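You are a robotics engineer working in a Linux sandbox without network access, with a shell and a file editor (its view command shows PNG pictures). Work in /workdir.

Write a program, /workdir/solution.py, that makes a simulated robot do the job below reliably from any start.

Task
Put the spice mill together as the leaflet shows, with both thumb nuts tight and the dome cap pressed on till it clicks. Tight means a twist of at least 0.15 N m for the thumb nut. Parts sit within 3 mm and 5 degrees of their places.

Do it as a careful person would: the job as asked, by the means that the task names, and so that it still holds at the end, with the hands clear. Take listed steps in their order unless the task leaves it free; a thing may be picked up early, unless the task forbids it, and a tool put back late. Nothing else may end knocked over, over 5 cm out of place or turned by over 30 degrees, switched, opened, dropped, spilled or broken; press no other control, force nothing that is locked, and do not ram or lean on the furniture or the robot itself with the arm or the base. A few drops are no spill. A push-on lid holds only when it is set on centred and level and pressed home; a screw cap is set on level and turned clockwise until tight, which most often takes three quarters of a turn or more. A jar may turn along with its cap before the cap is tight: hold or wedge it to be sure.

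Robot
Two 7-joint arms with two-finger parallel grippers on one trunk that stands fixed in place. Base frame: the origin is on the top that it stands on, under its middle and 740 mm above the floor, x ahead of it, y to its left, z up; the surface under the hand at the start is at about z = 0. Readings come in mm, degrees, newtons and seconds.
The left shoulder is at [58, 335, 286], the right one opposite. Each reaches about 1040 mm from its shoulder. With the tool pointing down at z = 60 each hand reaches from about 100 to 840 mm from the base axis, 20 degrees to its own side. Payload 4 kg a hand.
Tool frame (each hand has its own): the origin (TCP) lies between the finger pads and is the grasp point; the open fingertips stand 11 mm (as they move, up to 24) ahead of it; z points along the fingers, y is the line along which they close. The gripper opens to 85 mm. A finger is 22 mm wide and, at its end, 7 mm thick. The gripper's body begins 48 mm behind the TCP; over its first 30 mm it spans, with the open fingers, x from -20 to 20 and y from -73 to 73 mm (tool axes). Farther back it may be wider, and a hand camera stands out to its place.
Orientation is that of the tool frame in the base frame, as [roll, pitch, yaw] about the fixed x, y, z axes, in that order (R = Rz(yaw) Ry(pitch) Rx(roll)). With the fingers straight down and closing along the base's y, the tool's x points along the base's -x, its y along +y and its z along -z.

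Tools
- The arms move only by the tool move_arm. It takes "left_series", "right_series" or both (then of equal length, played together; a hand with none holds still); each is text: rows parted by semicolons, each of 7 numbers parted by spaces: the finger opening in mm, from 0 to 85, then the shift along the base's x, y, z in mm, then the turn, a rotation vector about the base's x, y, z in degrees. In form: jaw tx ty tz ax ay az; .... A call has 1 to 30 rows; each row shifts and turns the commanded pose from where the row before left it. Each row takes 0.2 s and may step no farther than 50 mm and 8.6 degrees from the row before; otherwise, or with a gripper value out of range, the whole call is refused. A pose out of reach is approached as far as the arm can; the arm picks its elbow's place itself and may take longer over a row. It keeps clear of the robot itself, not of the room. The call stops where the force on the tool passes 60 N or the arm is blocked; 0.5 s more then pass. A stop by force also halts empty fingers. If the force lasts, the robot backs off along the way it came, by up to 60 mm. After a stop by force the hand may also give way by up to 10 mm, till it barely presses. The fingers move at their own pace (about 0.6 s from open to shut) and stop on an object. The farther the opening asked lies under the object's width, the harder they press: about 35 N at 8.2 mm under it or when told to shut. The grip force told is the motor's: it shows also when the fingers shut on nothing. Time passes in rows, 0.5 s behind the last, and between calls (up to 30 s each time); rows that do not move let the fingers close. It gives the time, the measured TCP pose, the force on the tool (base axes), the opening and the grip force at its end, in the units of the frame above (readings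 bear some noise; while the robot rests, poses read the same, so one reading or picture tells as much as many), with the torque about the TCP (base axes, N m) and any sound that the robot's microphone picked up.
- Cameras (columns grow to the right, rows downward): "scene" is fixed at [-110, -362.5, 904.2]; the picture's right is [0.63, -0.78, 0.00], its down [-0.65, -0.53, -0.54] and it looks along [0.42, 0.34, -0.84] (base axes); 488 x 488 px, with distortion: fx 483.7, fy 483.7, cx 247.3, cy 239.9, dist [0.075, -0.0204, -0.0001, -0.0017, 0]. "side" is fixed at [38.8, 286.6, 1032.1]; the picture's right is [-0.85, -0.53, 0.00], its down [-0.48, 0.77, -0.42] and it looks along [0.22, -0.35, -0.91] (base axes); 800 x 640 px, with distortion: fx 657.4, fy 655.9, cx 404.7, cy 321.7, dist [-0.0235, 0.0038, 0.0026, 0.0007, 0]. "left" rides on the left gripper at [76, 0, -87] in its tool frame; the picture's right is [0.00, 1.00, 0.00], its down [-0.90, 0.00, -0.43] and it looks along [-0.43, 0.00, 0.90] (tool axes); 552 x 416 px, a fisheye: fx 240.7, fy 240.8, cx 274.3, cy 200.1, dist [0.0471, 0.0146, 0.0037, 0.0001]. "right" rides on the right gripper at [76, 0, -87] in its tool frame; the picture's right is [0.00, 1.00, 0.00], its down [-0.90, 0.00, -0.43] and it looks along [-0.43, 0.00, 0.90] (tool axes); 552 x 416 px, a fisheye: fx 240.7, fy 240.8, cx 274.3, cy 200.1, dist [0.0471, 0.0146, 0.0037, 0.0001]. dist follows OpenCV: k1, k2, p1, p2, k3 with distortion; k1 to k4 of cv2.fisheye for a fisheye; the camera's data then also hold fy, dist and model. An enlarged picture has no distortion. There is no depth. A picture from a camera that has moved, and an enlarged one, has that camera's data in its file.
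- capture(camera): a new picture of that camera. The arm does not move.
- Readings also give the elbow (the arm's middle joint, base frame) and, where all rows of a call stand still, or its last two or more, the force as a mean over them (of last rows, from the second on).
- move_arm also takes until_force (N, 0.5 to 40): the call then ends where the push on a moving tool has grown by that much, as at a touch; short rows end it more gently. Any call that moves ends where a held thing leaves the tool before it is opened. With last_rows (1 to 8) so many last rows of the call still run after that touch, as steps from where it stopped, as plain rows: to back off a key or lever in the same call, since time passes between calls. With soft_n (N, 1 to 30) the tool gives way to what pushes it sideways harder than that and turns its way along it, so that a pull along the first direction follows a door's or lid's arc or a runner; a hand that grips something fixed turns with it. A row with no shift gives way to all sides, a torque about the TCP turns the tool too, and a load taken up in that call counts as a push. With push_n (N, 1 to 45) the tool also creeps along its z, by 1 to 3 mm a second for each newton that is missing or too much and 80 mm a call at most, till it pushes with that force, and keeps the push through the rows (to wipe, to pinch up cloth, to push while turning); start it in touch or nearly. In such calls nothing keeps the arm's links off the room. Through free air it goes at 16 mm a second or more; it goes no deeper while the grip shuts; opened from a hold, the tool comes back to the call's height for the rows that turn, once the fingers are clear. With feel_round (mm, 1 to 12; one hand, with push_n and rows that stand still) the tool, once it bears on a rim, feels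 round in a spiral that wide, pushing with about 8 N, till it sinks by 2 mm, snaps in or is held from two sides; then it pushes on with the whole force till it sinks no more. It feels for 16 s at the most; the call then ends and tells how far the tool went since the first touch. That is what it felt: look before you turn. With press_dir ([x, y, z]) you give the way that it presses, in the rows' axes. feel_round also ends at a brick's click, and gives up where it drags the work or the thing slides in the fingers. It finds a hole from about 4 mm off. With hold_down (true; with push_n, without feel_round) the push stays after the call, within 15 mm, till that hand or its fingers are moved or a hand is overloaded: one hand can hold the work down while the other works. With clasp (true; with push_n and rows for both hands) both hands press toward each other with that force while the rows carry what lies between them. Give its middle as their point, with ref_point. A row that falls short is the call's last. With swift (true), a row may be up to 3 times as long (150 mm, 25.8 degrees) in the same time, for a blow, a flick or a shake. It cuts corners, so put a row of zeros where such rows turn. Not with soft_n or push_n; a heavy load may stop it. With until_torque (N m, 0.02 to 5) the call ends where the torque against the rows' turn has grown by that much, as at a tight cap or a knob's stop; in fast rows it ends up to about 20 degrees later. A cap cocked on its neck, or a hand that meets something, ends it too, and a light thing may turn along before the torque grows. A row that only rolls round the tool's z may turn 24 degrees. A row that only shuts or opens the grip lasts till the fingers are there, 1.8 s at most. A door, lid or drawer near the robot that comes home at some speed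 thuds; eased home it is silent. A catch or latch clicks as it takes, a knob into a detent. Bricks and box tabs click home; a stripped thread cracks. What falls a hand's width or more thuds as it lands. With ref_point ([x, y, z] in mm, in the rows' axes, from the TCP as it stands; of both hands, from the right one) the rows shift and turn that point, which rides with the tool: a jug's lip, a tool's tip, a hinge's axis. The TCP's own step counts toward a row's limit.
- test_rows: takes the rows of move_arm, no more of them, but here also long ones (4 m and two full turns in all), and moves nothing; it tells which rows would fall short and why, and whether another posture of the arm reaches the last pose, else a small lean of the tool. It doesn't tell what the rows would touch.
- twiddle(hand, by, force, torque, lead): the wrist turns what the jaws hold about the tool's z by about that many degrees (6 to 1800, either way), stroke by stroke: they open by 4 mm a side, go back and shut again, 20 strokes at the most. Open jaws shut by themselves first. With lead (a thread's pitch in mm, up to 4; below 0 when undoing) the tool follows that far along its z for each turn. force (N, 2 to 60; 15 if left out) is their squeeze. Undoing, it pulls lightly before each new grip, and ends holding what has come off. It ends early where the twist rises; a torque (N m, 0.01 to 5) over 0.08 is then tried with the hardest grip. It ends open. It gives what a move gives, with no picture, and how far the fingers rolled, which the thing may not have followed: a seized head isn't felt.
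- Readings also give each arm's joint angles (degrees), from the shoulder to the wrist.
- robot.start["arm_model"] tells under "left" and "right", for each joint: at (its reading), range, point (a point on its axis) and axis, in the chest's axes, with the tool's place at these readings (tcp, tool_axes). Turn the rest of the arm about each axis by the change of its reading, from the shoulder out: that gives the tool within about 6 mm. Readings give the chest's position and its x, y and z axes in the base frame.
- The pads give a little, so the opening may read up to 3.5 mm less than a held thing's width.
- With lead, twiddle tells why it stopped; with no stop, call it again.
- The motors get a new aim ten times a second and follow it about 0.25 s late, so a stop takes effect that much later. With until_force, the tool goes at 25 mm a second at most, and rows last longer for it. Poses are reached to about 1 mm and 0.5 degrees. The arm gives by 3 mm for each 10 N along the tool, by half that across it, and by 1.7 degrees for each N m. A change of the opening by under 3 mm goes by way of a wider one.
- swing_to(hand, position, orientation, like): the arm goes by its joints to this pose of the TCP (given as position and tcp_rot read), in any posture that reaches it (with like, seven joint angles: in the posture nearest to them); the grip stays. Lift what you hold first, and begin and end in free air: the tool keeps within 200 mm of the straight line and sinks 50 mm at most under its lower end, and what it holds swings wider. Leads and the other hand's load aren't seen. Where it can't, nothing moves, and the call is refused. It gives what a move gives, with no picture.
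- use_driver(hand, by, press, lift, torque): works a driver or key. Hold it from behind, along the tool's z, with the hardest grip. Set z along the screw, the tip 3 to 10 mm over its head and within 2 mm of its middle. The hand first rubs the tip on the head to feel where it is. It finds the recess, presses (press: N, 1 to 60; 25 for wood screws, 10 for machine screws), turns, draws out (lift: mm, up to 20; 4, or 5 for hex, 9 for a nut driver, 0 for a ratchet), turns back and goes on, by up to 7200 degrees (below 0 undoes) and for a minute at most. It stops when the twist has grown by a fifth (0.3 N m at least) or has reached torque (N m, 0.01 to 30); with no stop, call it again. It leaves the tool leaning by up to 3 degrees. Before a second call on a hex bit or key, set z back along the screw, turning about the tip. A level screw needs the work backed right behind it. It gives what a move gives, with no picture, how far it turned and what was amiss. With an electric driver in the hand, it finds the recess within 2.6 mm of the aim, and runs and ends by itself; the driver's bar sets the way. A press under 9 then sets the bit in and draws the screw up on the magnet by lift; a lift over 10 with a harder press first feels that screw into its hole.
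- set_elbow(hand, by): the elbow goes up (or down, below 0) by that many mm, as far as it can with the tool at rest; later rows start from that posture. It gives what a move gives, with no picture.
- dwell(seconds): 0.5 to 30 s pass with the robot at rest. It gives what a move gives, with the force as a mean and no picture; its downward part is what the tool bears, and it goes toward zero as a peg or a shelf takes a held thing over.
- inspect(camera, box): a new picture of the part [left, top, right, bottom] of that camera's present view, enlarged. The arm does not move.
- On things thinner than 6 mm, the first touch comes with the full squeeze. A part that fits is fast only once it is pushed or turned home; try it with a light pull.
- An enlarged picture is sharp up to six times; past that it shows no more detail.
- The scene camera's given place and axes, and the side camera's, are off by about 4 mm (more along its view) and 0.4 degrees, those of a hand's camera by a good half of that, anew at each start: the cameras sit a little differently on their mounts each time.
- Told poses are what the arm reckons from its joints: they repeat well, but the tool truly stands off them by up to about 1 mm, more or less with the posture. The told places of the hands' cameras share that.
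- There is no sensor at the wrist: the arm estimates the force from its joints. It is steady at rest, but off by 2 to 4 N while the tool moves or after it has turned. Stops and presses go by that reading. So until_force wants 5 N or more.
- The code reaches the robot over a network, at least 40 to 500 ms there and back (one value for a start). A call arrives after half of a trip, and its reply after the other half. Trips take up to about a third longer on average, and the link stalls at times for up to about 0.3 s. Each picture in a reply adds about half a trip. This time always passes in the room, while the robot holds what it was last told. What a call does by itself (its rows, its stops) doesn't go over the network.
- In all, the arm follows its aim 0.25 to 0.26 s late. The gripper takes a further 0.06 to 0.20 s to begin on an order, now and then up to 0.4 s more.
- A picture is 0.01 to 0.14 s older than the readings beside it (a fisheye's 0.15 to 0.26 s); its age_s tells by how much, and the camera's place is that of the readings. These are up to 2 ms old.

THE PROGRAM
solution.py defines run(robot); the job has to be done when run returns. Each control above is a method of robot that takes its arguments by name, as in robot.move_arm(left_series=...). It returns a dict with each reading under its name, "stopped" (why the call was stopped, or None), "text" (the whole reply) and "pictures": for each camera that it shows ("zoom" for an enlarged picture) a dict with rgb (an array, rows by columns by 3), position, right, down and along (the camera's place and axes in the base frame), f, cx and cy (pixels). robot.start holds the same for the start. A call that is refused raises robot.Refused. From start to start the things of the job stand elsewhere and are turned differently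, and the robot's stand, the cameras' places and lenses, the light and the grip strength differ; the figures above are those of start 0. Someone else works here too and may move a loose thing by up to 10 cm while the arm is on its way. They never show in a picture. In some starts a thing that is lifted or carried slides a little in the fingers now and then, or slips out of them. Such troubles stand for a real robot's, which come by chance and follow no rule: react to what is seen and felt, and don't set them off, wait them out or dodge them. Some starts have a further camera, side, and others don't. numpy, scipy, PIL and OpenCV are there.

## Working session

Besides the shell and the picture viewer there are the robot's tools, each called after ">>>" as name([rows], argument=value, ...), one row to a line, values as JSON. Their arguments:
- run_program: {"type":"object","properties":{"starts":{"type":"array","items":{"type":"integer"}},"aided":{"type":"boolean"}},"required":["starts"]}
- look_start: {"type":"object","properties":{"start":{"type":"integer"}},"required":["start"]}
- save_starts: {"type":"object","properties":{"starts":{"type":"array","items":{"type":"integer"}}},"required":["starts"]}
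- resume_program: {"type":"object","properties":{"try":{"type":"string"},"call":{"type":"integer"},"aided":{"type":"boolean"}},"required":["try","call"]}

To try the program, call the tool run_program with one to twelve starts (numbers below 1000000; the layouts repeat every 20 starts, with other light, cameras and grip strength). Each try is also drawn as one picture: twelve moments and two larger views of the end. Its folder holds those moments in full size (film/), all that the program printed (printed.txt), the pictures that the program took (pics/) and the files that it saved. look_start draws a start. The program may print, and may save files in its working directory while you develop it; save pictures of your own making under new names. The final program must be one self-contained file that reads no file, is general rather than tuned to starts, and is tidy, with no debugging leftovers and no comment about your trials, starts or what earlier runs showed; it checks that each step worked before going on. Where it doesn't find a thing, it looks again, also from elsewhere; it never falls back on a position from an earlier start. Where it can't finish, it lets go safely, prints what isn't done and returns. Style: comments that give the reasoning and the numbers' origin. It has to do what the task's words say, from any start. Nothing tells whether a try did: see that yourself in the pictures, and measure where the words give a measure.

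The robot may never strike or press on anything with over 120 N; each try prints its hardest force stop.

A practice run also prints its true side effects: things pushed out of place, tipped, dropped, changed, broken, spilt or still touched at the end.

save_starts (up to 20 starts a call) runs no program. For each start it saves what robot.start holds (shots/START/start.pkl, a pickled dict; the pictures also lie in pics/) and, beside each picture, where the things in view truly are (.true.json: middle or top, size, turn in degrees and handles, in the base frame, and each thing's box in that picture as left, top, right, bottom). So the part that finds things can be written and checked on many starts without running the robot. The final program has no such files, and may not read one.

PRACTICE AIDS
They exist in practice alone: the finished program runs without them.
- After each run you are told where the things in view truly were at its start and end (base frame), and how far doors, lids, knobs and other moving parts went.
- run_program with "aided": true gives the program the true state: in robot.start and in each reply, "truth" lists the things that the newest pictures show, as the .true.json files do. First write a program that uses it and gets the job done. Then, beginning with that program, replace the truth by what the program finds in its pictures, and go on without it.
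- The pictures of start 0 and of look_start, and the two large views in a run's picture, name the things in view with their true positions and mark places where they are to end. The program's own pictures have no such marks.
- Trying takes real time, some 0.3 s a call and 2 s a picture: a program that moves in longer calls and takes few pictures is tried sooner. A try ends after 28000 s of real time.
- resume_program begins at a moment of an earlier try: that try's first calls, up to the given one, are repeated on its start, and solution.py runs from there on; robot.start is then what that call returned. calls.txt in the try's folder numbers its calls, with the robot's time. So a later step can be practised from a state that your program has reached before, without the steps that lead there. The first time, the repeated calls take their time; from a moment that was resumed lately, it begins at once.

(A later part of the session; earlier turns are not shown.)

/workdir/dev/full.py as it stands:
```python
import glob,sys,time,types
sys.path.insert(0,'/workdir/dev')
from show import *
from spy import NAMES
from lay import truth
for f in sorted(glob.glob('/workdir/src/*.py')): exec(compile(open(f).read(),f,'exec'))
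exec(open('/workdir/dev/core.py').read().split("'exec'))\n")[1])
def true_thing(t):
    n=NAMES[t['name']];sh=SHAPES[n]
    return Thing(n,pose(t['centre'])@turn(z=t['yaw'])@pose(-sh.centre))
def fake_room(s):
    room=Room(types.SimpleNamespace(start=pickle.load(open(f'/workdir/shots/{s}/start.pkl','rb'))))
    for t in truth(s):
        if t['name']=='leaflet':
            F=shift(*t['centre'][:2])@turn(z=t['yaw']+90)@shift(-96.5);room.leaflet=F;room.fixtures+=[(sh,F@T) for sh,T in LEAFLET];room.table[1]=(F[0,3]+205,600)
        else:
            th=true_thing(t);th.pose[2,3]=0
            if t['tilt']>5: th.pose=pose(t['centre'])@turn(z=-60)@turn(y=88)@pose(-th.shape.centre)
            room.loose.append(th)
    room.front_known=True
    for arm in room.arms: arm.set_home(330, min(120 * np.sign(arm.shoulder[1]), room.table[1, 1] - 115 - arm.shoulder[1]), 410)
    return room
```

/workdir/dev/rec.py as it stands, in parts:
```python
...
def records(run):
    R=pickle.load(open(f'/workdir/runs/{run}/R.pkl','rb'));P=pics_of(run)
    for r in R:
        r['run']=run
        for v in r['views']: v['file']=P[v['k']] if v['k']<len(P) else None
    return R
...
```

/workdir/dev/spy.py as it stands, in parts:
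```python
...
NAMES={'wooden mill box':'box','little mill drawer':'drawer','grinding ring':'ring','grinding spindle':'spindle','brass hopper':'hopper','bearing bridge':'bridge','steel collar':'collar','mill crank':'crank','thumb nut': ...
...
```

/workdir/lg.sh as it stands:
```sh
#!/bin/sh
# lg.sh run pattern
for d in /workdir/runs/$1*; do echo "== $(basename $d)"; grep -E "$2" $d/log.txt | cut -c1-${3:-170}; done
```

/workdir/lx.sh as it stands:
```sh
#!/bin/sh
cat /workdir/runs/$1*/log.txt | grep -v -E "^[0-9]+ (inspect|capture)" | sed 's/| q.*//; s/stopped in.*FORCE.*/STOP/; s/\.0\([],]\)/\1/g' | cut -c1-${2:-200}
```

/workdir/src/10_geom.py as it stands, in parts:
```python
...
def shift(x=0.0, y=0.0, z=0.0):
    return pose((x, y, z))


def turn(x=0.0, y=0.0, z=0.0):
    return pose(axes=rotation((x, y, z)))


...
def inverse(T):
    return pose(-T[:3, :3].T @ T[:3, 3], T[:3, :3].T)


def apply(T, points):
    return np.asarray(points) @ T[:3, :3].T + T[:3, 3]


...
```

>>> run_program(starts=[0,2,9,10,16,18], aided=true)

```text
start 0: the program ran to its end; ended at 1140 s after 395 calls; force stops 0; side effects: none; picture: runs/034_start0/film.png
truly, at the start (base frame, mm): wooden mill box middle [262.0, 78.0, 62.0], turned 2.0 degrees; little mill drawer middle [218.0, -286.0, 18.0], turned 75.0 degrees; grinding ring middle [407.0, 9.0, 10.0], turned -85.0 degrees; grinding spindle middle [347.0, 276.0, 54.0], turned 31.0 degrees; brass hopper middle [237.0, 269.0, 22.0], turned 103.0 degrees; bearing bridge middle [269.0, 397.0, 5.0], turned 127.0 degrees; steel collar middle [309.0, -108.0, 11.0], turned 176.0 degrees; mill crank middle [3.0, -130.0, 19.0], turned -142.0 degrees; thumb nut middle [196.0, -145.0, 7.0], turned -150.0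 degrees; thumb nut middle [348.0, -186.0, 7.0], turned -176.0 degrees; dome cap middle [345.0, -242.0, 9.0], turned -140.0 degrees; leaflet middle [579.0, 40.0, 133.0], turned -90.0 degrees; spindle holder middle [340.0, 200.0, 8.0], turned -90.0 degrees
truly, at the end (base frame, mm): wooden mill box middle [263.0, 78.0, 62.0], turned 2.0 degrees; little mill drawer middle [264.0, 58.0, 30.0], turned 2.0 degrees; grinding ring middle [263.0, 78.0, 62.0], turned -103.0 degrees; grinding spindle middle [263.0, 78.0, 100.0], turned 1.0 degrees; brass hopper middle [264.0, 78.0, 82.0], turned 75.0 degrees; bearing bridge middle [263.0, 78.0, 109.0], turned -178.0 degrees; steel collar middle [263.0, 78.0, 125.0], turned -157.0 degrees; mill crank middle [298.0, 79.0, 154.0], turned 1.0 degrees; thumb nut middle [305.0, 79.0, 121.0], turned -141.0 degrees; thumb nut middle [221.0, 77.0, 121.0], turned 174.0 degrees; dome cap middle [264.0, 78.0, 155.0], turned -83.0 degrees
The mill is put together.

start 2: the program ran to its end; ended at 1490 s after 582 calls; force stops 0; side effects: none; picture: runs/034_start2/film.png
truly, at the start (base frame, mm): wooden mill box middle [210.0, -109.0, 62.0], turned -88.0 degrees; little mill drawer middle [382.0, -91.0, 18.0], turned -44.0 degrees; grinding ring middle [337.0, 227.0, 10.0], turned -73.0 degrees; grinding spindle middle [455.0, 216.0, 54.0], turned -27.0 degrees; brass hopper middle [290.0, 339.0, 22.0], turned 91.0 degrees; bearing bridge middle [227.0, 40.0, 5.0], turned -54.0 degrees; steel collar middle [349.0, -185.0, 11.0], turned -47.0 degrees; mill crank middle [346.0, 60.0, 19.0], turned 131.0 degrees; thumb nut middle [97.0, -235.0, 7.0], turned 84.0 degrees; thumb nut middle [249.0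, -278.0, 7.0], turned 82.0 degrees; dome cap middle [179.0, -284.0, 9.0], turned -179.0 degrees; leaflet middle [629.0, -10.0, 133.0], turned -90.0 degrees; spindle holder middle [390.0, 150.0, 8.0], turned -90.0 degrees
truly, at the end (base frame, mm): wooden mill box middle [210.0, -109.0, 62.0], turned -88.0 degrees; little mill drawer middle [190.0, -110.0, 30.0], turned -89.0 degrees; grinding ring middle [210.0, -109.0, 62.0], turned -131.0 degrees; grinding spindle middle [209.0, -110.0, 100.0], turned -88.0 degrees; brass hopper middle [209.0, -109.0, 82.0], turned 87.0 degrees; bearing bridge middle [209.0, -109.0, 109.0], turned -88.0 degrees; steel collar middle [210.0, -110.0, 125.0], turned -59.0 degrees; mill crank middle [211.0, -145.0, 152.0], turned -88.0 degrees; thumb nut middle [211.0, -151.0, 121.0], turned -86.0 degrees; thumb nut middle [209.0, -67.0, 121.0], turned 52.0 degrees; dome cap middle [200.0, 61.0, 9.0], turned 176.0 degrees; spindle holder middle [390.0, 150.0, 8.0], turned -90.0 degrees; leaflet middle [629.0, -10.0, 133.0], turned -90.0 degrees
Trying to put the second thumb nut on: the nut slipped out of the fingers.
Trying to put the second thumb nut on: the nut slipped out of the fingers.
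Trying to put the dome cap on: the left arm has no way there.
Trying to put the dome cap on: the cap slipped out of the fingers.
Trying to put the dome cap on: the cap isn't where it was.
Trying to put the dome cap on: the cap doesn't go onto its seat.

start 9: the program ran to its end; ended at 1252 s after 391 calls; force stops 0; side effects: none; picture: runs/034_start9/film.png
truly, at the start (base frame, mm): wooden mill box middle [403.0, -64.0, 62.0], turned 65.0 degrees; little mill drawer middle [168.0, -140.0, 18.0], turned -9.0 degrees; grinding ring middle [254.0, 143.0, 10.0], turned -74.0 degrees; grinding spindle middle [339.0, 83.0, 54.0], turned 2.0 degrees; brass hopper middle [289.0, 295.0, 22.0], turned 17.0 degrees; bearing bridge middle [517.0, 252.0, 5.0], turned -115.0 degrees; steel collar middle [257.0, -147.0, 11.0], turned -74.0 degrees; mill crank middle [224.0, 2.0, 19.0], turned -86.0 degrees; thumb nut middle [301.0, -255.0, 7.0], turned 16.0 degrees; thumb nut middle [546.0, -361.0, 7.0], turned 144.0 degrees; dome cap middle [193.0, -266.0, 9.0], turned 12.0 degrees; spindle holder middle [390.0, 150.0, 8.0], turned -90.0 degrees; leaflet middle [608.0, -33.0, 133.0], turned -93.0 degrees
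truly, at the end (base frame, mm): wooden mill box middle [357.0, -61.0, 62.0], turned 31.0 degrees; little mill drawer middle [368.0, -77.0, 30.0], turned 31.0 degrees; grinding ring middle [358.0, -61.0, 62.0], turned -92.0 degrees; grinding spindle middle [357.0, -61.0, 100.0], turned 33.0 degrees; brass hopper middle [359.0, -61.0, 82.0], turned 1.0 degrees; bearing bridge middle [357.0, -61.0, 109.0], turned -149.0 degrees; steel collar middle [358.0, -61.0, 125.0], turned 11.0 degrees; mill crank middle [386.0, -42.0, 154.0], turned 33.0 degrees; thumb nut middle [393.0, -39.0, 121.0], turned -8.0 degrees; thumb nut middle [321.0, -82.0, 121.0], turned 138.0 degrees; dome cap middle [357.0, -61.0, 155.0], turned 128.0 degrees
Trying to put the first thumb nut on: the nut isn't where it was.
The mill is put together.

start 10: the program ran to its end; ended at 1185 s after 424 calls; force stops 0; side effects: none; picture: runs/034_start10/film.png
truly, at the start (base frame, mm): wooden mill box middle [341.0, -2.0, 62.0], turned -13.0 degrees; little mill drawer middle [203.0, -13.0, 18.0], turned -179.0 degrees; grinding ring middle [357.0, 139.0, 10.0], turned 177.0 degrees; grinding spindle middle [479.0, 419.0, 54.0], turned -6.0 degrees; brass hopper middle [165.0, 90.0, 22.0], turned -79.0 degrees; bearing bridge middle [171.0, 301.0, 5.0], turned -169.0 degrees; steel collar middle [298.0, -194.0, 11.0], turned 46.0 degrees; mill crank middle [111.0, -219.0, 19.0], turned 155.0 degrees; thumb nut middle [201.0, -193.0, 7.0], turned 106.0 degrees; thumb nut middle [273.0, -245.0, 7.0], turned -67.0 degrees; dome cap middle [370.0, -122.0, 9.0], turned 86.0 degrees; leaflet middle [564.0, 101.0, 133.0], turned -87.0 degrees; spindle holder middle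 [340.0, 250.0, 8.0], turned -90.0 degrees
truly, at the end (base frame, mm): wooden mill box middle [341.0, -2.0, 62.0], turned -21.0 degrees; little mill drawer middle [335.0, -21.0, 30.0], turned -21.0 degrees; grinding ring middle [341.0, -1.0, 62.0], turned 151.0 degrees; grinding spindle middle [341.0, -3.0, 100.0], turned -110.0 degrees; brass hopper middle [341.0, -1.0, 82.0], turned -130.0 degrees; bearing bridge middle [340.0, -2.0, 109.0], turned 158.0 degrees; steel collar middle [341.0, -2.0, 125.0], turned 62.0 degrees; mill crank middle [373.0, -15.0, 154.0], turned -20.0 degrees; thumb nut middle [302.0, 13.0, 121.0], turned 94.0 degrees; thumb nut middle [380.0, -17.0, 121.0], turned -89.0 degrees; dome cap middle [341.0, -3.0, 155.0], turned 126.0 degrees
The mill is put together.

start 16: the program ran to its end; ended at 293 s after 155 calls; force stops 0; side effects: none; picture: runs/034_start16/film.png
truly, at the start (base frame, mm): wooden mill box middle [362.0, 80.0, 62.0], turned 149.0 degrees; little mill drawer middle [418.0, -177.0, 18.0], turned 1.0 degrees; grinding ring middle [203.0, 219.0, 10.0], turned -152.0 degrees; grinding spindle middle [472.0, 312.0, 54.0], turned -169.0 degrees; brass hopper middle [232.0, 466.0, 22.0], turned -132.0 degrees; bearing bridge middle [296.0, 319.0, 5.0], turned 104.0 degrees; steel collar middle [203.0, -286.0, 11.0], turned -180.0 degrees; mill crank middle [257.0, -236.0, 19.0], turned 171.0 degrees; thumb nut middle [428.0, -290.0, 7.0], turned 129.0 degrees; thumb nut middle [117.0, -141.0, 7.0], turned 163.0 degrees; dome cap middle [332.0, -316.0, 9.0], turned 80.0 degrees; spindle holder middle [390.0, 250.0, 8.0], turned -90.0 degrees; leaflet middle [616.0, 84.0, 133.0],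 turned -90.0 degrees
truly, at the end (base frame, mm): wooden mill box middle [353.0, 53.0, 62.0], turned 136.0 degrees; little mill drawer middle [381.0, -153.0, 18.0], turned -150.0 degrees; grinding ring middle [203.0, 219.0, 10.0], turned -152.0 degrees; grinding spindle middle [472.0, 312.0, 54.0], turned -169.0 degrees; brass hopper middle [232.0, 466.0, 22.0], turned -132.0 degrees; bearing bridge middle [296.0, 319.0, 5.0], turned 104.0 degrees; steel collar middle [203.0, -286.0, 11.0], turned -180.0 degrees; mill crank middle [257.0, -236.0, 19.0], turned 171.0 degrees; thumb nut middle [428.0, -290.0, 7.0], turned 129.0 degrees; thumb nut middle [117.0, -141.0, 7.0], turned 163.0 degrees; dome cap middle [332.0, -316.0, 9.0], turned 80.0 degrees; leaflet middle [616.0, 84.0, 133.0], turned -90.0 degrees; spindle holder middle [390.0, 250.0, 8.0], turned -90.0 degrees
Trying to put the drawer in: the drawer caught on the box.
Trying to put the drawer in: the drawer caught on the box.
Trying to put the drawer in: the drawer caught on the box.

start 18: the program ran to its end; ended at 933 s after 355 calls; force stops 0; side effects: none; picture: runs/034_start18/film.png
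truly, at the start (base frame, mm): wooden mill box middle [377.0, 104.0, 62.0], turned -90.0 degrees; little mill drawer middle [145.0, -178.0, 18.0], turned -108.0 degrees; grinding ring middle [288.0, 302.0, 10.0], turned 0.0 degrees; grinding spindle middle [384.0, 208.0, 54.0], turned -108.0 degrees; brass hopper middle [252.0, 221.0, 22.0], turned -117.0 degrees; bearing bridge middle [523.0, 443.0, 5.0], turned -28.0 degrees; steel collar middle [477.0, 110.0, 11.0], turned -148.0 degrees; mill crank middle [170.0, -2.0, 19.0], turned -165.0 degrees; thumb nut middle [127.0, -64.0, 7.0], turned -172.0 degrees; thumb nut middle [338.0, -213.0, 7.0], turned -101.0 degrees; dome cap middle [457.0, 1.0, 9.0], turned 125.0 degrees; leaflet middle [616.0, 109.0, 133.0], turned -88.0 degrees; spindle holder middle [390.0, 300.0, 8.0], turned -90.0 degrees
truly, at the end (base frame, mm): wooden mill box middle [379.0, 106.0, 62.0], turned -90.0 degrees; little mill drawer middle [359.0, 107.0, 30.0], turned -90.0 degrees; grinding ring middle [379.0, 106.0, 62.0], turned -6.0 degrees; grinding spindle middle [379.0, 106.0, 100.0], turned -99.0 degrees; brass hopper middle [378.0, 107.0, 82.0], turned -136.0 degrees; bearing bridge middle [378.0, 106.0, 110.0], turned -90.0 degrees; steel collar middle [477.0, 110.0, 11.0], turned -148.0 degrees; mill crank middle [169.0, -6.0, 19.0], turned -164.0 degrees; thumb nut middle [61.0, -12.0, 7.0], turned -48.0 degrees; thumb nut middle [379.0, 148.0, 121.0], turned -135.0 degrees; dome cap middle [457.0, 1.0, 9.0], turned 125.0 degrees
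Trying to put the second thumb nut on: the nut slipped out of the fingers.
Trying to put the second thumb nut on: the nut slipped out of the fingers.
Trying to put the second thumb nut on: the nut wasn't between the fingers.
Trying to put the second thumb nut on: the left arm didn't get there: stopped in row 2 (left hand): the held thing left the tool; the commanded pose is now the measured one.
Trying to put the second thumb nut on: the nut wasn't between the fingers.
Trying to put the second thumb nut on: the left arm didn't get there: stopped in row 1 (left hand): the held thing left the tool; the commanded pose is now the measured one.
Trying to put the second thumb nut on: the nut wasn't between the fingers.
```

```bash
cd /workdir; ./lg.sh 034 "^END"; sed -n '/STEP put the drawer/,$p' runs/034_start16/log.txt | grep -v -E "^[0-9]+ (inspect|capture)" | sed 's/| q.*//; s/stopped in.*FORCE.*/STOP/' | cut -c1-170 | head -75
```

```text
== 034_start0
END cpu 39 rss 261
== 034_start10
END cpu 46 rss 278
== 034_start16
END cpu 27 rss 254
== 034_start18
END cpu 67 rss 267
== 034_start2
END cpu 63 rss 285
== 034_start9
END cpu 42 rss 268
STEP put the drawer in 04:10 call 42 cpu 11 t67
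> clear_front
43 mo r  t73 279.2,-55.8,230.3 180,0.1,-31.3 F-2.8,-0.9,2 Mz0.32 w85.3/0  
  REC find_front box 0.91 [-0.19  0.28 -0.  ] err[ 0.2  1.1 -0. ] yaw149 tilt0
  PLAN box [362.24  81.14  62.  ] ('left', np.float64(0.1), 'tilt', 0, 'grip', np.int64(0)) 1.7s
45 mo r  t81 390,-449.6,410.3 -179.9,-0.2,-20.2 F-2.3,0.3,1.4 Mz0.29 w85.3/0  
46 mo l  t86 292.8,122,198.8 -179.9,-0.1,-30.5 F3.7,-0.2,0.5 Mz0.05 w84.8/0  
47 mo l until_force=12.0 t88 293.6,122.1,174.9 -179.9,0,-31 F-0.4,0.2,-0.2 Mz0 w84.8/0  
  REC look_down_at box 1.05 [ 0.35 -1.09 -0.  ] err[ 0.6  0.1 -0. ] yaw149 tilt0
49 mo l until_force=12.0 t93 345.3,50.6,161.2 -179.9,0.1,-31.4 F-0.9,1.3,1.1 Mz-0.04 w38/0  
  FIT look_again_at box 1 0.80 [-0.2   0.51 -0.  ] [0.  0.  0.1] err[ 0.4  0.6 -0. ] yaw149 tilt0
  FIT look_again_at box 2 0.82 [ 0.11 -0.25  0.29] [ 0.  0. -0.] err[0.5 0.3 0.3] yaw149 tilt0
51 mo l  t94 345.4,50.6,161.4 -179.9,0,-31.4 F-1.2,-0.1,0.5 Mz-0.04 w38/0  
52 mo l until_force=9.0 t99 344.6,50.7,77.6 -179.9,0.1,-31.4 F1.6,0.1,0.7 Mz-0.02 w38/0  
53 mo l  t100 344.7,50.7,77.7 -179.8,0,-31.3 F0.7,0.2,1.7 Mz0.17 w26.8/33  
54 mo l  t102 341.5,38.7,77.7 -179.8,0,-38.7 F1,0.1,-3 Mz0.04 w26.8/32  
55 mo l  t104 341.3,38.9,78.6 -179.8,0,-38.7 F2,0.9,0.3 Mz0.14 w36.9/0  
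56 mo l  t107 340.7,39,168.4 -179.8,0,-38.6 F2.8,0.2,-1.5 Mz0.03 w36.9/0  
57 mo l until_force=12.0 t111 300.3,116,174.8 -179.8,0,-38.7 F-0.6,-0.5,1.6 Mz-0.05 w85.3/0  
  REC look_down_at box 1.05 [ 0.84 -0.28 -0.  ] err[ 0.1  0.9 -0. ] yaw141 tilt0
  PLAN drawer [ 416.57 -175.99   17.7 ] ('left', np.float64(5.8), 'tilt', 0, 'grip', np.int64(0)) 0.1s
59 mo l  t118 417.5,-222.1,198.9 -179.9,-0.2,90.5 F-1.4,0.2,2.5 Mz0.02 w85.3/0  
60 mo l until_force=12.0 t121 417.6,-222,130.3 -179.9,-0.2,90.4 F-1.5,-1.3,1.7 Mz0.11 w85.3/0  
  REC look_down_at drawer 0.69 [ 1.67 -0.23 -0.  ] err[ 0.2  0.8 -0.3] yaw1 tilt0
62 mo l until_force=12.0 t125 419,-206.6,68.6 -179.9,-0.2,90.9 F1.8,-0.3,-2.2 Mz-0.06 w68.4/0  
  FIT look_again_at drawer 1 0.64 [-0.42 -0.04 -0.  ] [ 0.  -0.  -0.2] err[-0.2  0.7 -0.3] yaw1 tilt0
  FIT look_again_at drawer 1 0.61 [-1.74 -1.47 -0.  ] [ 0.  -0.  -0.2] err[-0.1  0.7 -0.3] yaw1 tilt0
  FIT look_again_at drawer 1 0.41 [ 0.26  2.74 -0.  ] [ 0.  -0.   2.1] err[ 2.   0.9 -0.3] yaw1 tilt0
  FIT look_again_at drawer 1 0.32 [ 0.7   1.75 -0.  ] [ 0.  -0.  -0.8] err[-1.8 -0.1 -0.3] yaw1 tilt0
  FIT look_again_at drawer 2 0.64 [ 0.26 -0.05 -0.69] [ 0.  -0.   0.1] err[ 0.1  0.7 -1. ] yaw1 tilt0
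64 mo l  t126 419,-206.7,68.9 -179.9,-0.2,90.9 F1.2,-0.5,-1.2 Mz-0.08 w68.4/0  
65 mo l until_force=9.0 t129 418.9,-206.9,33.3 -179.9,-0.2,90.9 F0.4,0.1,1.7 Mz0.1 w68.4/0  
66 mo l  t130 418.9,-206.9,33.4 -179.9,-0.2,90.9 F1.5,0.6,2.3 Mz0.07 w58/32  
67 mo l  t132 418.7,-207.2,68.8 -179.9,-0.2,90.9 F0.7,0.6,0.8 Mz-0.04 w58/33  
68 mo l  t138 348.9,166.7,179 179.9,0,-108.2 F-0.5,-1.9,-0.5 Mz-0.06 w58/33  
69 mo l  t140 327.3,195.5,179.1 -179.9,0,-128.7 F-1.2,1.2,0.2 Mz0.04 w58/32  
70 mo l until_force=12.0 t141 327.2,195.7,175.3 -179.9,0,-128.7 F-0.7,-0.6,-1.3 Mz-0.03 w58/33  
  REC look_down_at box 0.90 [-0.1  -0.49 -0.  ] err[-0.   0.4 -0. ] yaw141 tilt0
  FIT look_in_hand drawer 1 0.53 [ 0.56 -0.12 -0.95] [ 0.1  1.  -0.1] err[-0.2  0.2  1.4] yaw141 tilt0
73 mo l  t144 452.4,176.1,111.2 179.8,1,-128.7 F-0.8,-1.9,-1.6 Mz-0.09 w58/32  
74 mo l until_force=12.0 t147 451.7,175.9,51.4 179.8,1,-128.8 F0.7,0.9,1.8 Mz-0.06 w58/32  
  FIT look_again_at box 1 0.87 [-0.28  0.67 -0.  ] [ 0.  -0.   0.2] err[-0.3  1.  -0. ] yaw141 tilt0
  FIT look_again_at box 2 0.86 [-0.04 -0.4  -0.15] [ 0.  -0.  -0.1] err[-0.3  0.6 -0.2] yaw141 tilt0
76 mo l until_force=6.0 t150 451.9,175.9,34.3 179.9,0.7,-128.6 F0.3,-0.6,0 Mz0.16 w58/33  
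77 mo l  t151 451.7,175.8,33.2 179.6,1.1,-128.6 F0.8,0.5,-1.3 Mz0.06 w68.1/0  
78 mo l  t152 452,176.1,34.5 179.8,0,-128.6 F0.4,0.1,-1.7 Mz0.11 w68.1/0  
79 mo l  t154 451.9,175.7,34.3 179.8,-0.1,-128.6 F-0.7,1.7,-2 Mz0.11 w58/33  
80 mo l  t155 452.1,175.9,47.4 179.8,0,-128.6 F0,1.4,-2.8 Mz-0.02 w58/33  
81 mo l until_force=12.0 t157 438.8,157.8,47.9 179.8,0,-128.6 F-0.1,-0.2,-0.8 Mz0.14 w58/32  
  FIT look_again_at box 1 0.95 [-2.87 -3.84  0.  ] [-0.   0.  -1.8] err[-0.2 -0.2 -0.2] yaw140 tilt0
83 mo l  t159 452.2,168.5,47.2 179.8,0,-130.4 F0.5,-1,0.9 Mz0.08 w58/32  
PRINT Trying to put the drawer in: the drawer caught on the box.
> recover
84 mo l  t163 452.3,168.5,220.7 179.8,0,-130.4 F1,-0.8,-1 Mz0.07 w58/33  
> set_down
85 mo l  t168 244.6,-65.5,56.3 -179.8,0,-60.2 F3.9,0.4,1 Mz0.18 w58/33  
86 mo l until_force=12.0 t169 244.9,-65.1,46.1 -179.8,0,-60.2 F-2.3,-1.5,-0.5 Mz-0.02 w58/32  
87 mo l until_force=6.0 t171 245.4,-65.8,34.7 -179.8,0,-60.2 F-0.6,0.5,-0.8 Mz-0.03 w58/33  
88 mo l  t172 245.5,-65.9,34.8 -179.8,0,-60.2 F-0.5,1.1,-1.6 Mz0.01 w68.1/0  
89 mo l  t174 244.8,-65.3,115.1 -179.8,0,-60.2 F-1.3,0,-1.4 Mz0.05 w68.1/0  
STEP put the drawer in 04:12 call 89 cpu 18 t174
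> clear_front
> survey drawer
90 mo l  t177 260.2,-92,319.8 -179.8,0,-60.2 F-0.5,1.9,-0.1 Mz0 w84.8/0  
  ID [265.  -92.5] 65.0 True 0.74 drawer 0 2.0s err[ 1.4  1.  -0.3] yaw-150 tilt0
  PLAN drawer [261.41 -92.03  17.7 ] ('left', np.float64(1.8), 'tilt', 0, 'grip', np.int64(0)) 0.1s
93 mo l  t181 221.1,-24.7,198.5 -179.8,0,-60.2 F2,0.9,0.8 Mz-0.05 w84.8/0  
94 mo l until_force=12.0 t185 221.7,-24.9,130.5 -179.8,0,-60.2 F0.1,-1.2,-0.3 Mz0.01 w84.8/0  
  REC look_down_at drawer 0.72 [-0.17 -0.24 -0.  ] err[ 1.2  0.7 -0.3] yaw-150 tilt0
96 mo l until_force=12.0 t189 246.5,-69,69 -179.8,0,-59.7 F-0.2,3.2,-0.7 Mz0.08 w68.1/0  
  FIT look_again_at drawer 1 0.54 [ 0.31  0.07 -0.  ] [-0.  -0.  -0.3] err[ 1.5  0.8 -0.3] yaw-150 tilt0
  FIT look_again_at drawer 1 0.45 [-0.14  1.37 -0.  ] [-0.  -0.  -0.4] err[-1.6  3.5 -0.3] yaw-150 tilt0
  FIT look_again_at drawer 1 0.57 [ 2.73 -1.67 -0.  ] [-0.  -0.  -5.3] err[ 1.4  0.7 -0.3] yaw-150 tilt0
  FIT look_again_at drawer 1 0.55 [-1.58 -1.79 -0.  ] [-0.  -0.   4.5] err[ 1.   0.5 -0.3] yaw-150 tilt0
  FIT look_again_at drawer 2 0.65 [-0.01  0.06 -1.07] [0.  0.  0.1] err[ 1.5  0.9 -1.4] yaw-150 tilt0
```

```bash
cd /workdir; grep -B12 "PRINT" runs/034_start16/log.txt | sed 's/stopped in.*FORCE.*/STOP/' | cut -c1-170 | tail -28; cd dev; python rec.py 034_start16 75f 82f $(grep -B3 PRINT ../runs/034_start16/log.txt | grep inspect | tail -2 | awk '{print $1"f"}')
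```

```text
--
107 inspect {'camera': 'left', 'box': [69, 0, 485, 416]}
  FIT look_again_at box 1 0.91 [-0.73  0.79 -0.  ] [-0.   0.  -0.1] err[-0.4  0.  -0.2] yaw140 tilt0
  FIT look_again_at box 2 0.86 [ 0.23 -0.27  0.27] [-0.  0. -0.] err[-0.2 -0.2  0.1] yaw140 tilt0
108 mo l until_force=6.0 t209 451.4,165.8,33.5 180,0,-130.3 F-1,1.1,1.7 Mz0.16 w58/32  | q -7,50,-46,109,51,45,62
109 mo l  t210 451.4,165.9,32.6 179.7,0.4,-130.3 F-0.5,0.9,0.4 Mz0.09 w68.1/0  | q -7,50,-46,109,52,45,61
110 mo l  t211 451.1,165.9,34.9 -180,0,-130.3 F0.3,0.3,-2 Mz0.08 w68.1/0  | q -7,49,-46,109,51,45,62
111 mo l  t213 451.1,165.9,34.9 -180,-0.1,-130.3 F0.6,-0.4,-1.1 Mz0.05 w58/33  | q -7,49,-46,109,51,45,62
112 mo l  t214 450.7,165.9,48.5 -179.9,0,-130.4 F0.3,-0.6,-1.8 Mz0.08 w58/32  | q -8,48,-48,109,50,46,63
113 mo l until_force=12.0 t217 438.5,151,48.7 -179.9,0.2,-130 F2,5,-0.2 Mz0.1 w58/33  | q -5,47,-47,110,49,46,60
114 inspect {'camera': 'left', 'box': [72, 0, 488, 416]}
  FIT look_again_at box 1 0.70 [-2.9  -3.35 -0.  ] [-0.  -0.  -0.9] err[0.9 1.4 0.1] yaw138 tilt0
115 mo l  t218 449.7,161,48.6 -179.9,0.1,-131.1 F-0.7,0.9,0.5 Mz-0.03 w58/32  | q -7,48,-48,109,50,46,63
PRINT Trying to put the drawer in: the drawer caught on the box.
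--
140 mo l until_force=6.0 t269 450.5,157.6,37.6 180,-0.1,-132.2 F0.2,-0.4,0.3 Mz-0.02 w58/32  | q -6,50,-47,109,51,46,63
141 mo l  t270 450.4,157.6,37.6 180,-0.1,-132.7 F0.9,-1,0 Mz-0.01 w68.1/0  | q -7,50,-47,109,51,46,64
142 mo l  t271 450.5,157.6,37.6 -180,-0.1,-132.2 F0.9,-0.8,-0.1 Mz0 w68.1/0  | q -6,50,-47,109,51,46,63
143 mo l  t272 450.5,157.6,37.7 -180,-0.1,-132.2 F0.9,-0.3,0.8 Mz-0.02 w58/32  | q -7,50,-47,108,51,46,63
144 mo l  t273 450.1,157.4,50.9 -180,-0.1,-132.2 F-0.1,-1.3,-2.7 Mz-0.08 w58/33  | q -7,48,-48,108,49,47,64
145 mo l until_force=12.0 t276 437.7,142.3,51.1 -180,0.1,-131.9 F4,5.1,0.3 Mz0.19 w58/33  | q -5,48,-48,109,49,46,61
146 inspect {'camera': 'left', 'box': [75, 0, 491, 416]}
  FIT look_again_at box 1 0.48 [-1.97 -2.04 -0.  ] [-0.  -0.  -2.3] err[1.3 2.5 0.1] yaw136 tilt0
  FIT look_again_at box 1 0.96 [-0.79 -0.75 -0.  ] [-0.   0.   3.1] err[-0.4  0.6  0.1] yaw136 tilt0
  FIT look_again_at box 1 0.97 [-0.51 -1.01 -0.  ] [-0.   0.  -1.9] err[-0.4  0.6  0.1] yaw136 tilt0
  FIT look_again_at box 1 0.96 [-1.08 -0.51 -0.  ] [-0.  0.  8.] err[-0.4  0.6  0.1] yaw136 tilt0
147 mo l  t277 450.2,150.2,50.6 180,0.1,-134.2 F-1.6,2.8,2.5 Mz0.01 w58/33  | q -6,48,-49,108,50,48,65
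PRINT Trying to put the drawer in: the drawer caught on the box.
```

View /tmp/m.png

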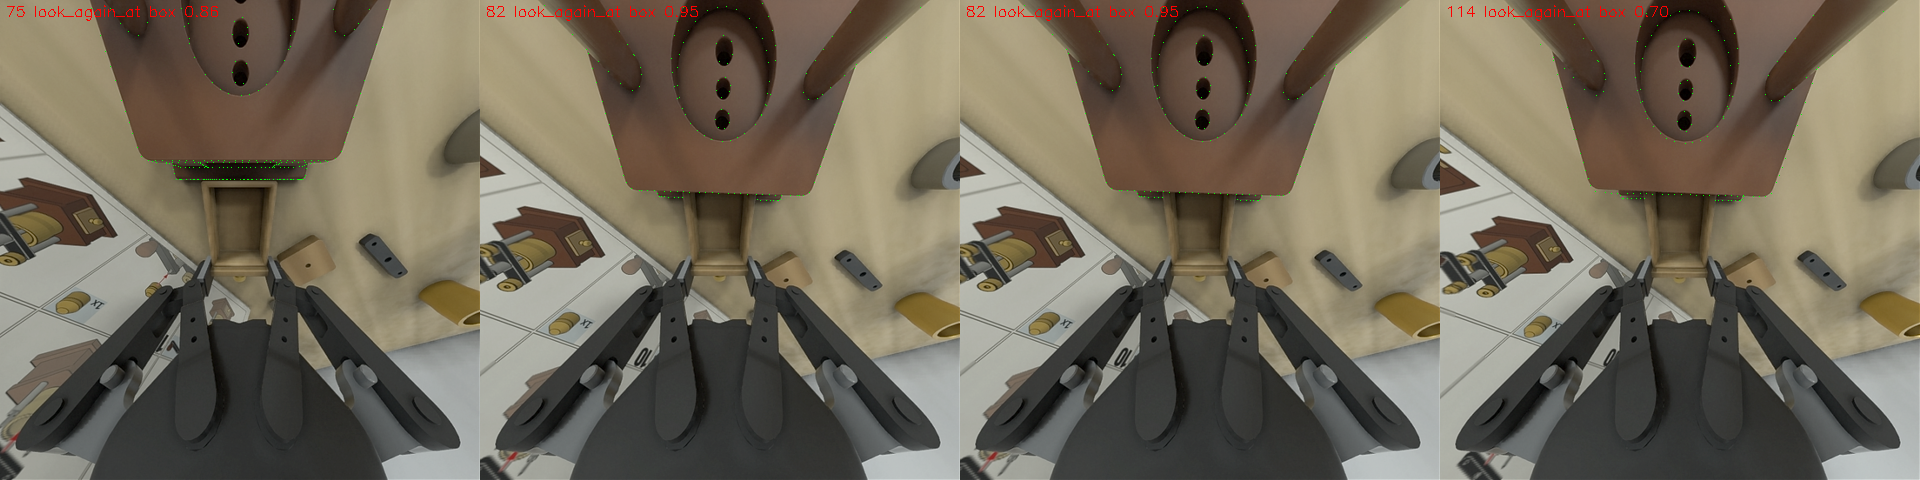

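```bash
cd /workdir/dev; cat > /tmp/a.py <<'E'
import sys;sys.path.insert(0,'/workdir/dev')
from rec import *
for d in sorted(glob.glob('/workdir/runs/03[234]*')):
    run=os.path.basename(d)
    if not os.path.exists(d+'/R.pkl'): continue
    print(run);seen=set()
    for r in records(run):
        if r['who']=='look_again_at' and r['name']=='box':
            n=r['views'][0]['n']
            if n in seen: continue
            seen.add(n)
            b=[t for t in r['truth'] if NAMES.get(t['name'])=='box'];dr=[t for t in r['truth'] if NAMES.get(t['name'])=='drawer']
            if b and dr:
                b,dr=b[0],dr[0];B=inverse(shift(*b['centre'][:2])@turn(z=b['yaw']));p=apply(B,dr['centre'])
                if -130<p[1]<-30 and abs(p[0])<10: print('  ',n,np.round(p,1),dr['yaw']-b['yaw'],dr['tilt'],b['centre'],b['yaw'])
print(dr)
E
python /tmp/a.py; grep -n "def truth" -A25 spy.py | head -40
```

```text
032_start1
   108 [   0.4 -112.6   30. ] 0.0 10 [179.0, -12.0, 62.0] -38.0
   115 [  0.2 -91.2  31. ] 1.0 0 [180.0, -11.0, 62.0] -38.0
   117 [ -0.7 -64.   31. ] 1.0 0 [180.0, -11.0, 62.0] -38.0
   119 [ -0.7 -34.8  31. ] 1.0 0 [180.0, -11.0, 62.0] -38.0
032_start14
   77 [   0.2 -113.3   35. ] 0.0 2 [347.0, -22.0, 62.0] -106.0
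   84 [  1.4 -93.7  31. ] 1.0 0 [349.0, -22.0, 62.0] -107.0
   86 [ -0.  -64.8  31. ] 0.0 0 [349.0, -22.0, 62.0] -107.0
   88 [ -0.9 -34.8  31. ] 0.0 0 [349.0, -22.0, 62.0] -107.0
   94 [  0.1 -34.5  30. ] 0.0 0 [349.0, -22.0, 62.0] -107.0
032_start18
   63 [  -0. -113.   35.] 0.0 2 [377.0, 104.0, 62.0] -90.0
   70 [  1. -90.  31.] 0.0 0 [377.0, 104.0, 62.0] -90.0
   72 [ -0. -64.  30.] 0.0 0 [377.0, 104.0, 62.0] -90.0
   74 [ -0. -35.  30.] 0.0 0 [377.0, 104.0, 62.0] -90.0
   83 [ -1. -34.  30.] 0.0 0 [377.0, 104.0, 62.0] -90.0
032_start4
033_start19
   162 [   0.2 -115.    38. ] 0.0 0 [359.0, -6.0, 62.0] -75.0
   169 [ -0.1 -93.1  30. ] 1.0 0 [359.0, -6.0, 62.0] -75.0
   171 [ -0.1 -66.2  31. ] 0.0 0 [359.0, -6.0, 62.0] -75.0
   173 [ -0.6 -37.1  31. ] 1.0 0 [359.0, -6.0, 62.0] -75.0
   182 [ -0.6 -37.1  30. ] 0.0 0 [359.0, -6.0, 62.0] -75.0
033_start3
   86 [  -0.1 -111.    36. ] 0.0 2 [228.0, 67.0, 62.0] 109.0
   93 [ -1.2 -89.5  31. ] 0.0 0 [228.0, 67.0, 62.0] 109.0
   95 [  0.3 -63.6  31. ] 0.0 0 [228.0, 67.0, 62.0] 109.0
   97 [ -0.  -33.8  31. ] 0.0 0 [228.0, 67.0, 62.0] 109.0
033_start4
   97 [   0.1 -113.2   36. ] 0.0 2 [333.0, -27.0, 62.0] -71.0
   104 [ -0.3 -89.8  31. ] 0.0 0 [333.0, -27.0, 62.0] -71.0
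   106 [ -0.  -64.5  31. ] 0.0 0 [333.0, -27.0, 62.0] -71.0
   108 [ -0.  -33.8  31. ] 0.0 0 [333.0, -27.0, 62.0] -71.0
   118 [ -0.  -33.8  30. ] 0.0 0 [333.0, -27.0, 62.0] -71.0
033_start5
   76 [  -1.3 -111.1   35. ] 0.0 2 [192.0, 103.0, 62.0] -15.0
   83 [ -0.2 -88.1  31. ] 1.0 0 [192.0, 103.0, 62.0] -15.0
   85 [ -0.9 -62.4  31. ] 0.0 0 [192.0, 103.0, 62.0] -15.0
   87 [ -0.7 -32.3  31. ] 1.0 0 [192.0, 103.0, 62.0] -15.0
   93 [ -0.4 -33.2  30. ] 1.0 0 [192.0, 103.0, 62.0] -15.0
033_start6
   91 [  0.7 -33.8  31. ] 0.0 0 [352.0, -45.0, 62.0] 33.0
033_start8
   106 [  -0.9 -113.4   37. ] 0.0 1 [301.0, -29.0, 62.0] 95.0
   113 [ -0.  -92.3  31. ] 0.0 0 [301.0, -29.0, 62.0] 95.0
   115 [ -1.1 -70.2  29. ] 0.0 4 [301.0, -29.0, 62.0] 95.0
   117 [ -0.6 -41.1  31. ] 0.0 3 [301.0, -29.0, 62.0] 95.0
034_start0
   75 [  0.8 -35.   31. ] -1.0 0 [262.0, 78.0, 62.0] 2.0
034_start10
   76 [   0.3 -112.4   35. ] 0.0 2 [340.0, -2.0, 62.0] -21.0
   83 [  2.1 -89.2  31. ] 1.0 0 [340.0, -2.0, 62.0] -21.0
   85 [  1.  -63.9  31. ] 0.0 0 [340.0, -2.0, 62.0] -21.0
   87 [  1.2 -33.8  31. ] 0.0 0 [340.0, -2.0, 62.0] -21.0
034_start16
   75 [   0.4 -111.7   35. ] 0.0 1 [363.0, 65.0, 62.0] 141.0
   82 [  0.4 -92.3  32. ] 2.0 0 [360.0, 62.0, 62.0] 140.0
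   107 [  -3.3 -111.1   35. ] -1.0 0 [360.0, 62.0, 62.0] 140.0
   114 [ -0.1 -97.   32. ] 2.0 0 [356.0, 57.0, 62.0] 138.0
   139 [  -2.9 -110.3   38. ] 0.0 0 [356.0, 57.0, 62.0] 138.0
   146 [ -0.3 -96.2  31. ] 2.0 0 [353.0, 53.0, 62.0] 136.0
034_start18
   69 [  -0. -112.   35.] -1.0 2 [377.0, 104.0, 62.0] -90.0
   76 [ -0. -89.  32.] -1.0 0 [377.0, 104.0, 62.0] -90.0
   78 [ -1. -63.  31.] -1.0 0 [377.0, 104.0, 62.0] -90.0
   80 [ -1. -34.  31.] -1.0 0 [377.0, 104.0, 62.0] -90.0
   89 [ -1. -34.  30.] -1.0 0 [377.0, 104.0, 62.0] -90.0
034_start2
   61 [   0.1 -112.1   35. ] 0.0 1 [210.0, -109.0, 62.0] -88.0
   68 [ -0.1 -90.   31. ] 0.0 0 [210.0, -109.0, 62.0] -88.0
   70 [  0.8 -63.1  31. ] 0.0 0 [210.0, -109.0, 62.0] -88.0
   72 [ -0.2 -33.   30. ] 0.0 0 [210.0, -109.0, 62.0] -88.0
   78 [ -0.2 -33.   30. ] 0.0 0 [210.0, -109.0, 62.0] -88.0
034_start9
   84 [  0.4 -35.2  30. ] 0.0 0 [360.0, -63.0, 62.0] 34.0
{'name': 'little mill drawer', 'centre': [368.0, -77.0, 30.0], 'size': [58.0, 105.0, 36.0], 'yaw': 31.0, 'tilt': 0, 'foot_top_z': [12.0, 48.0]}
```

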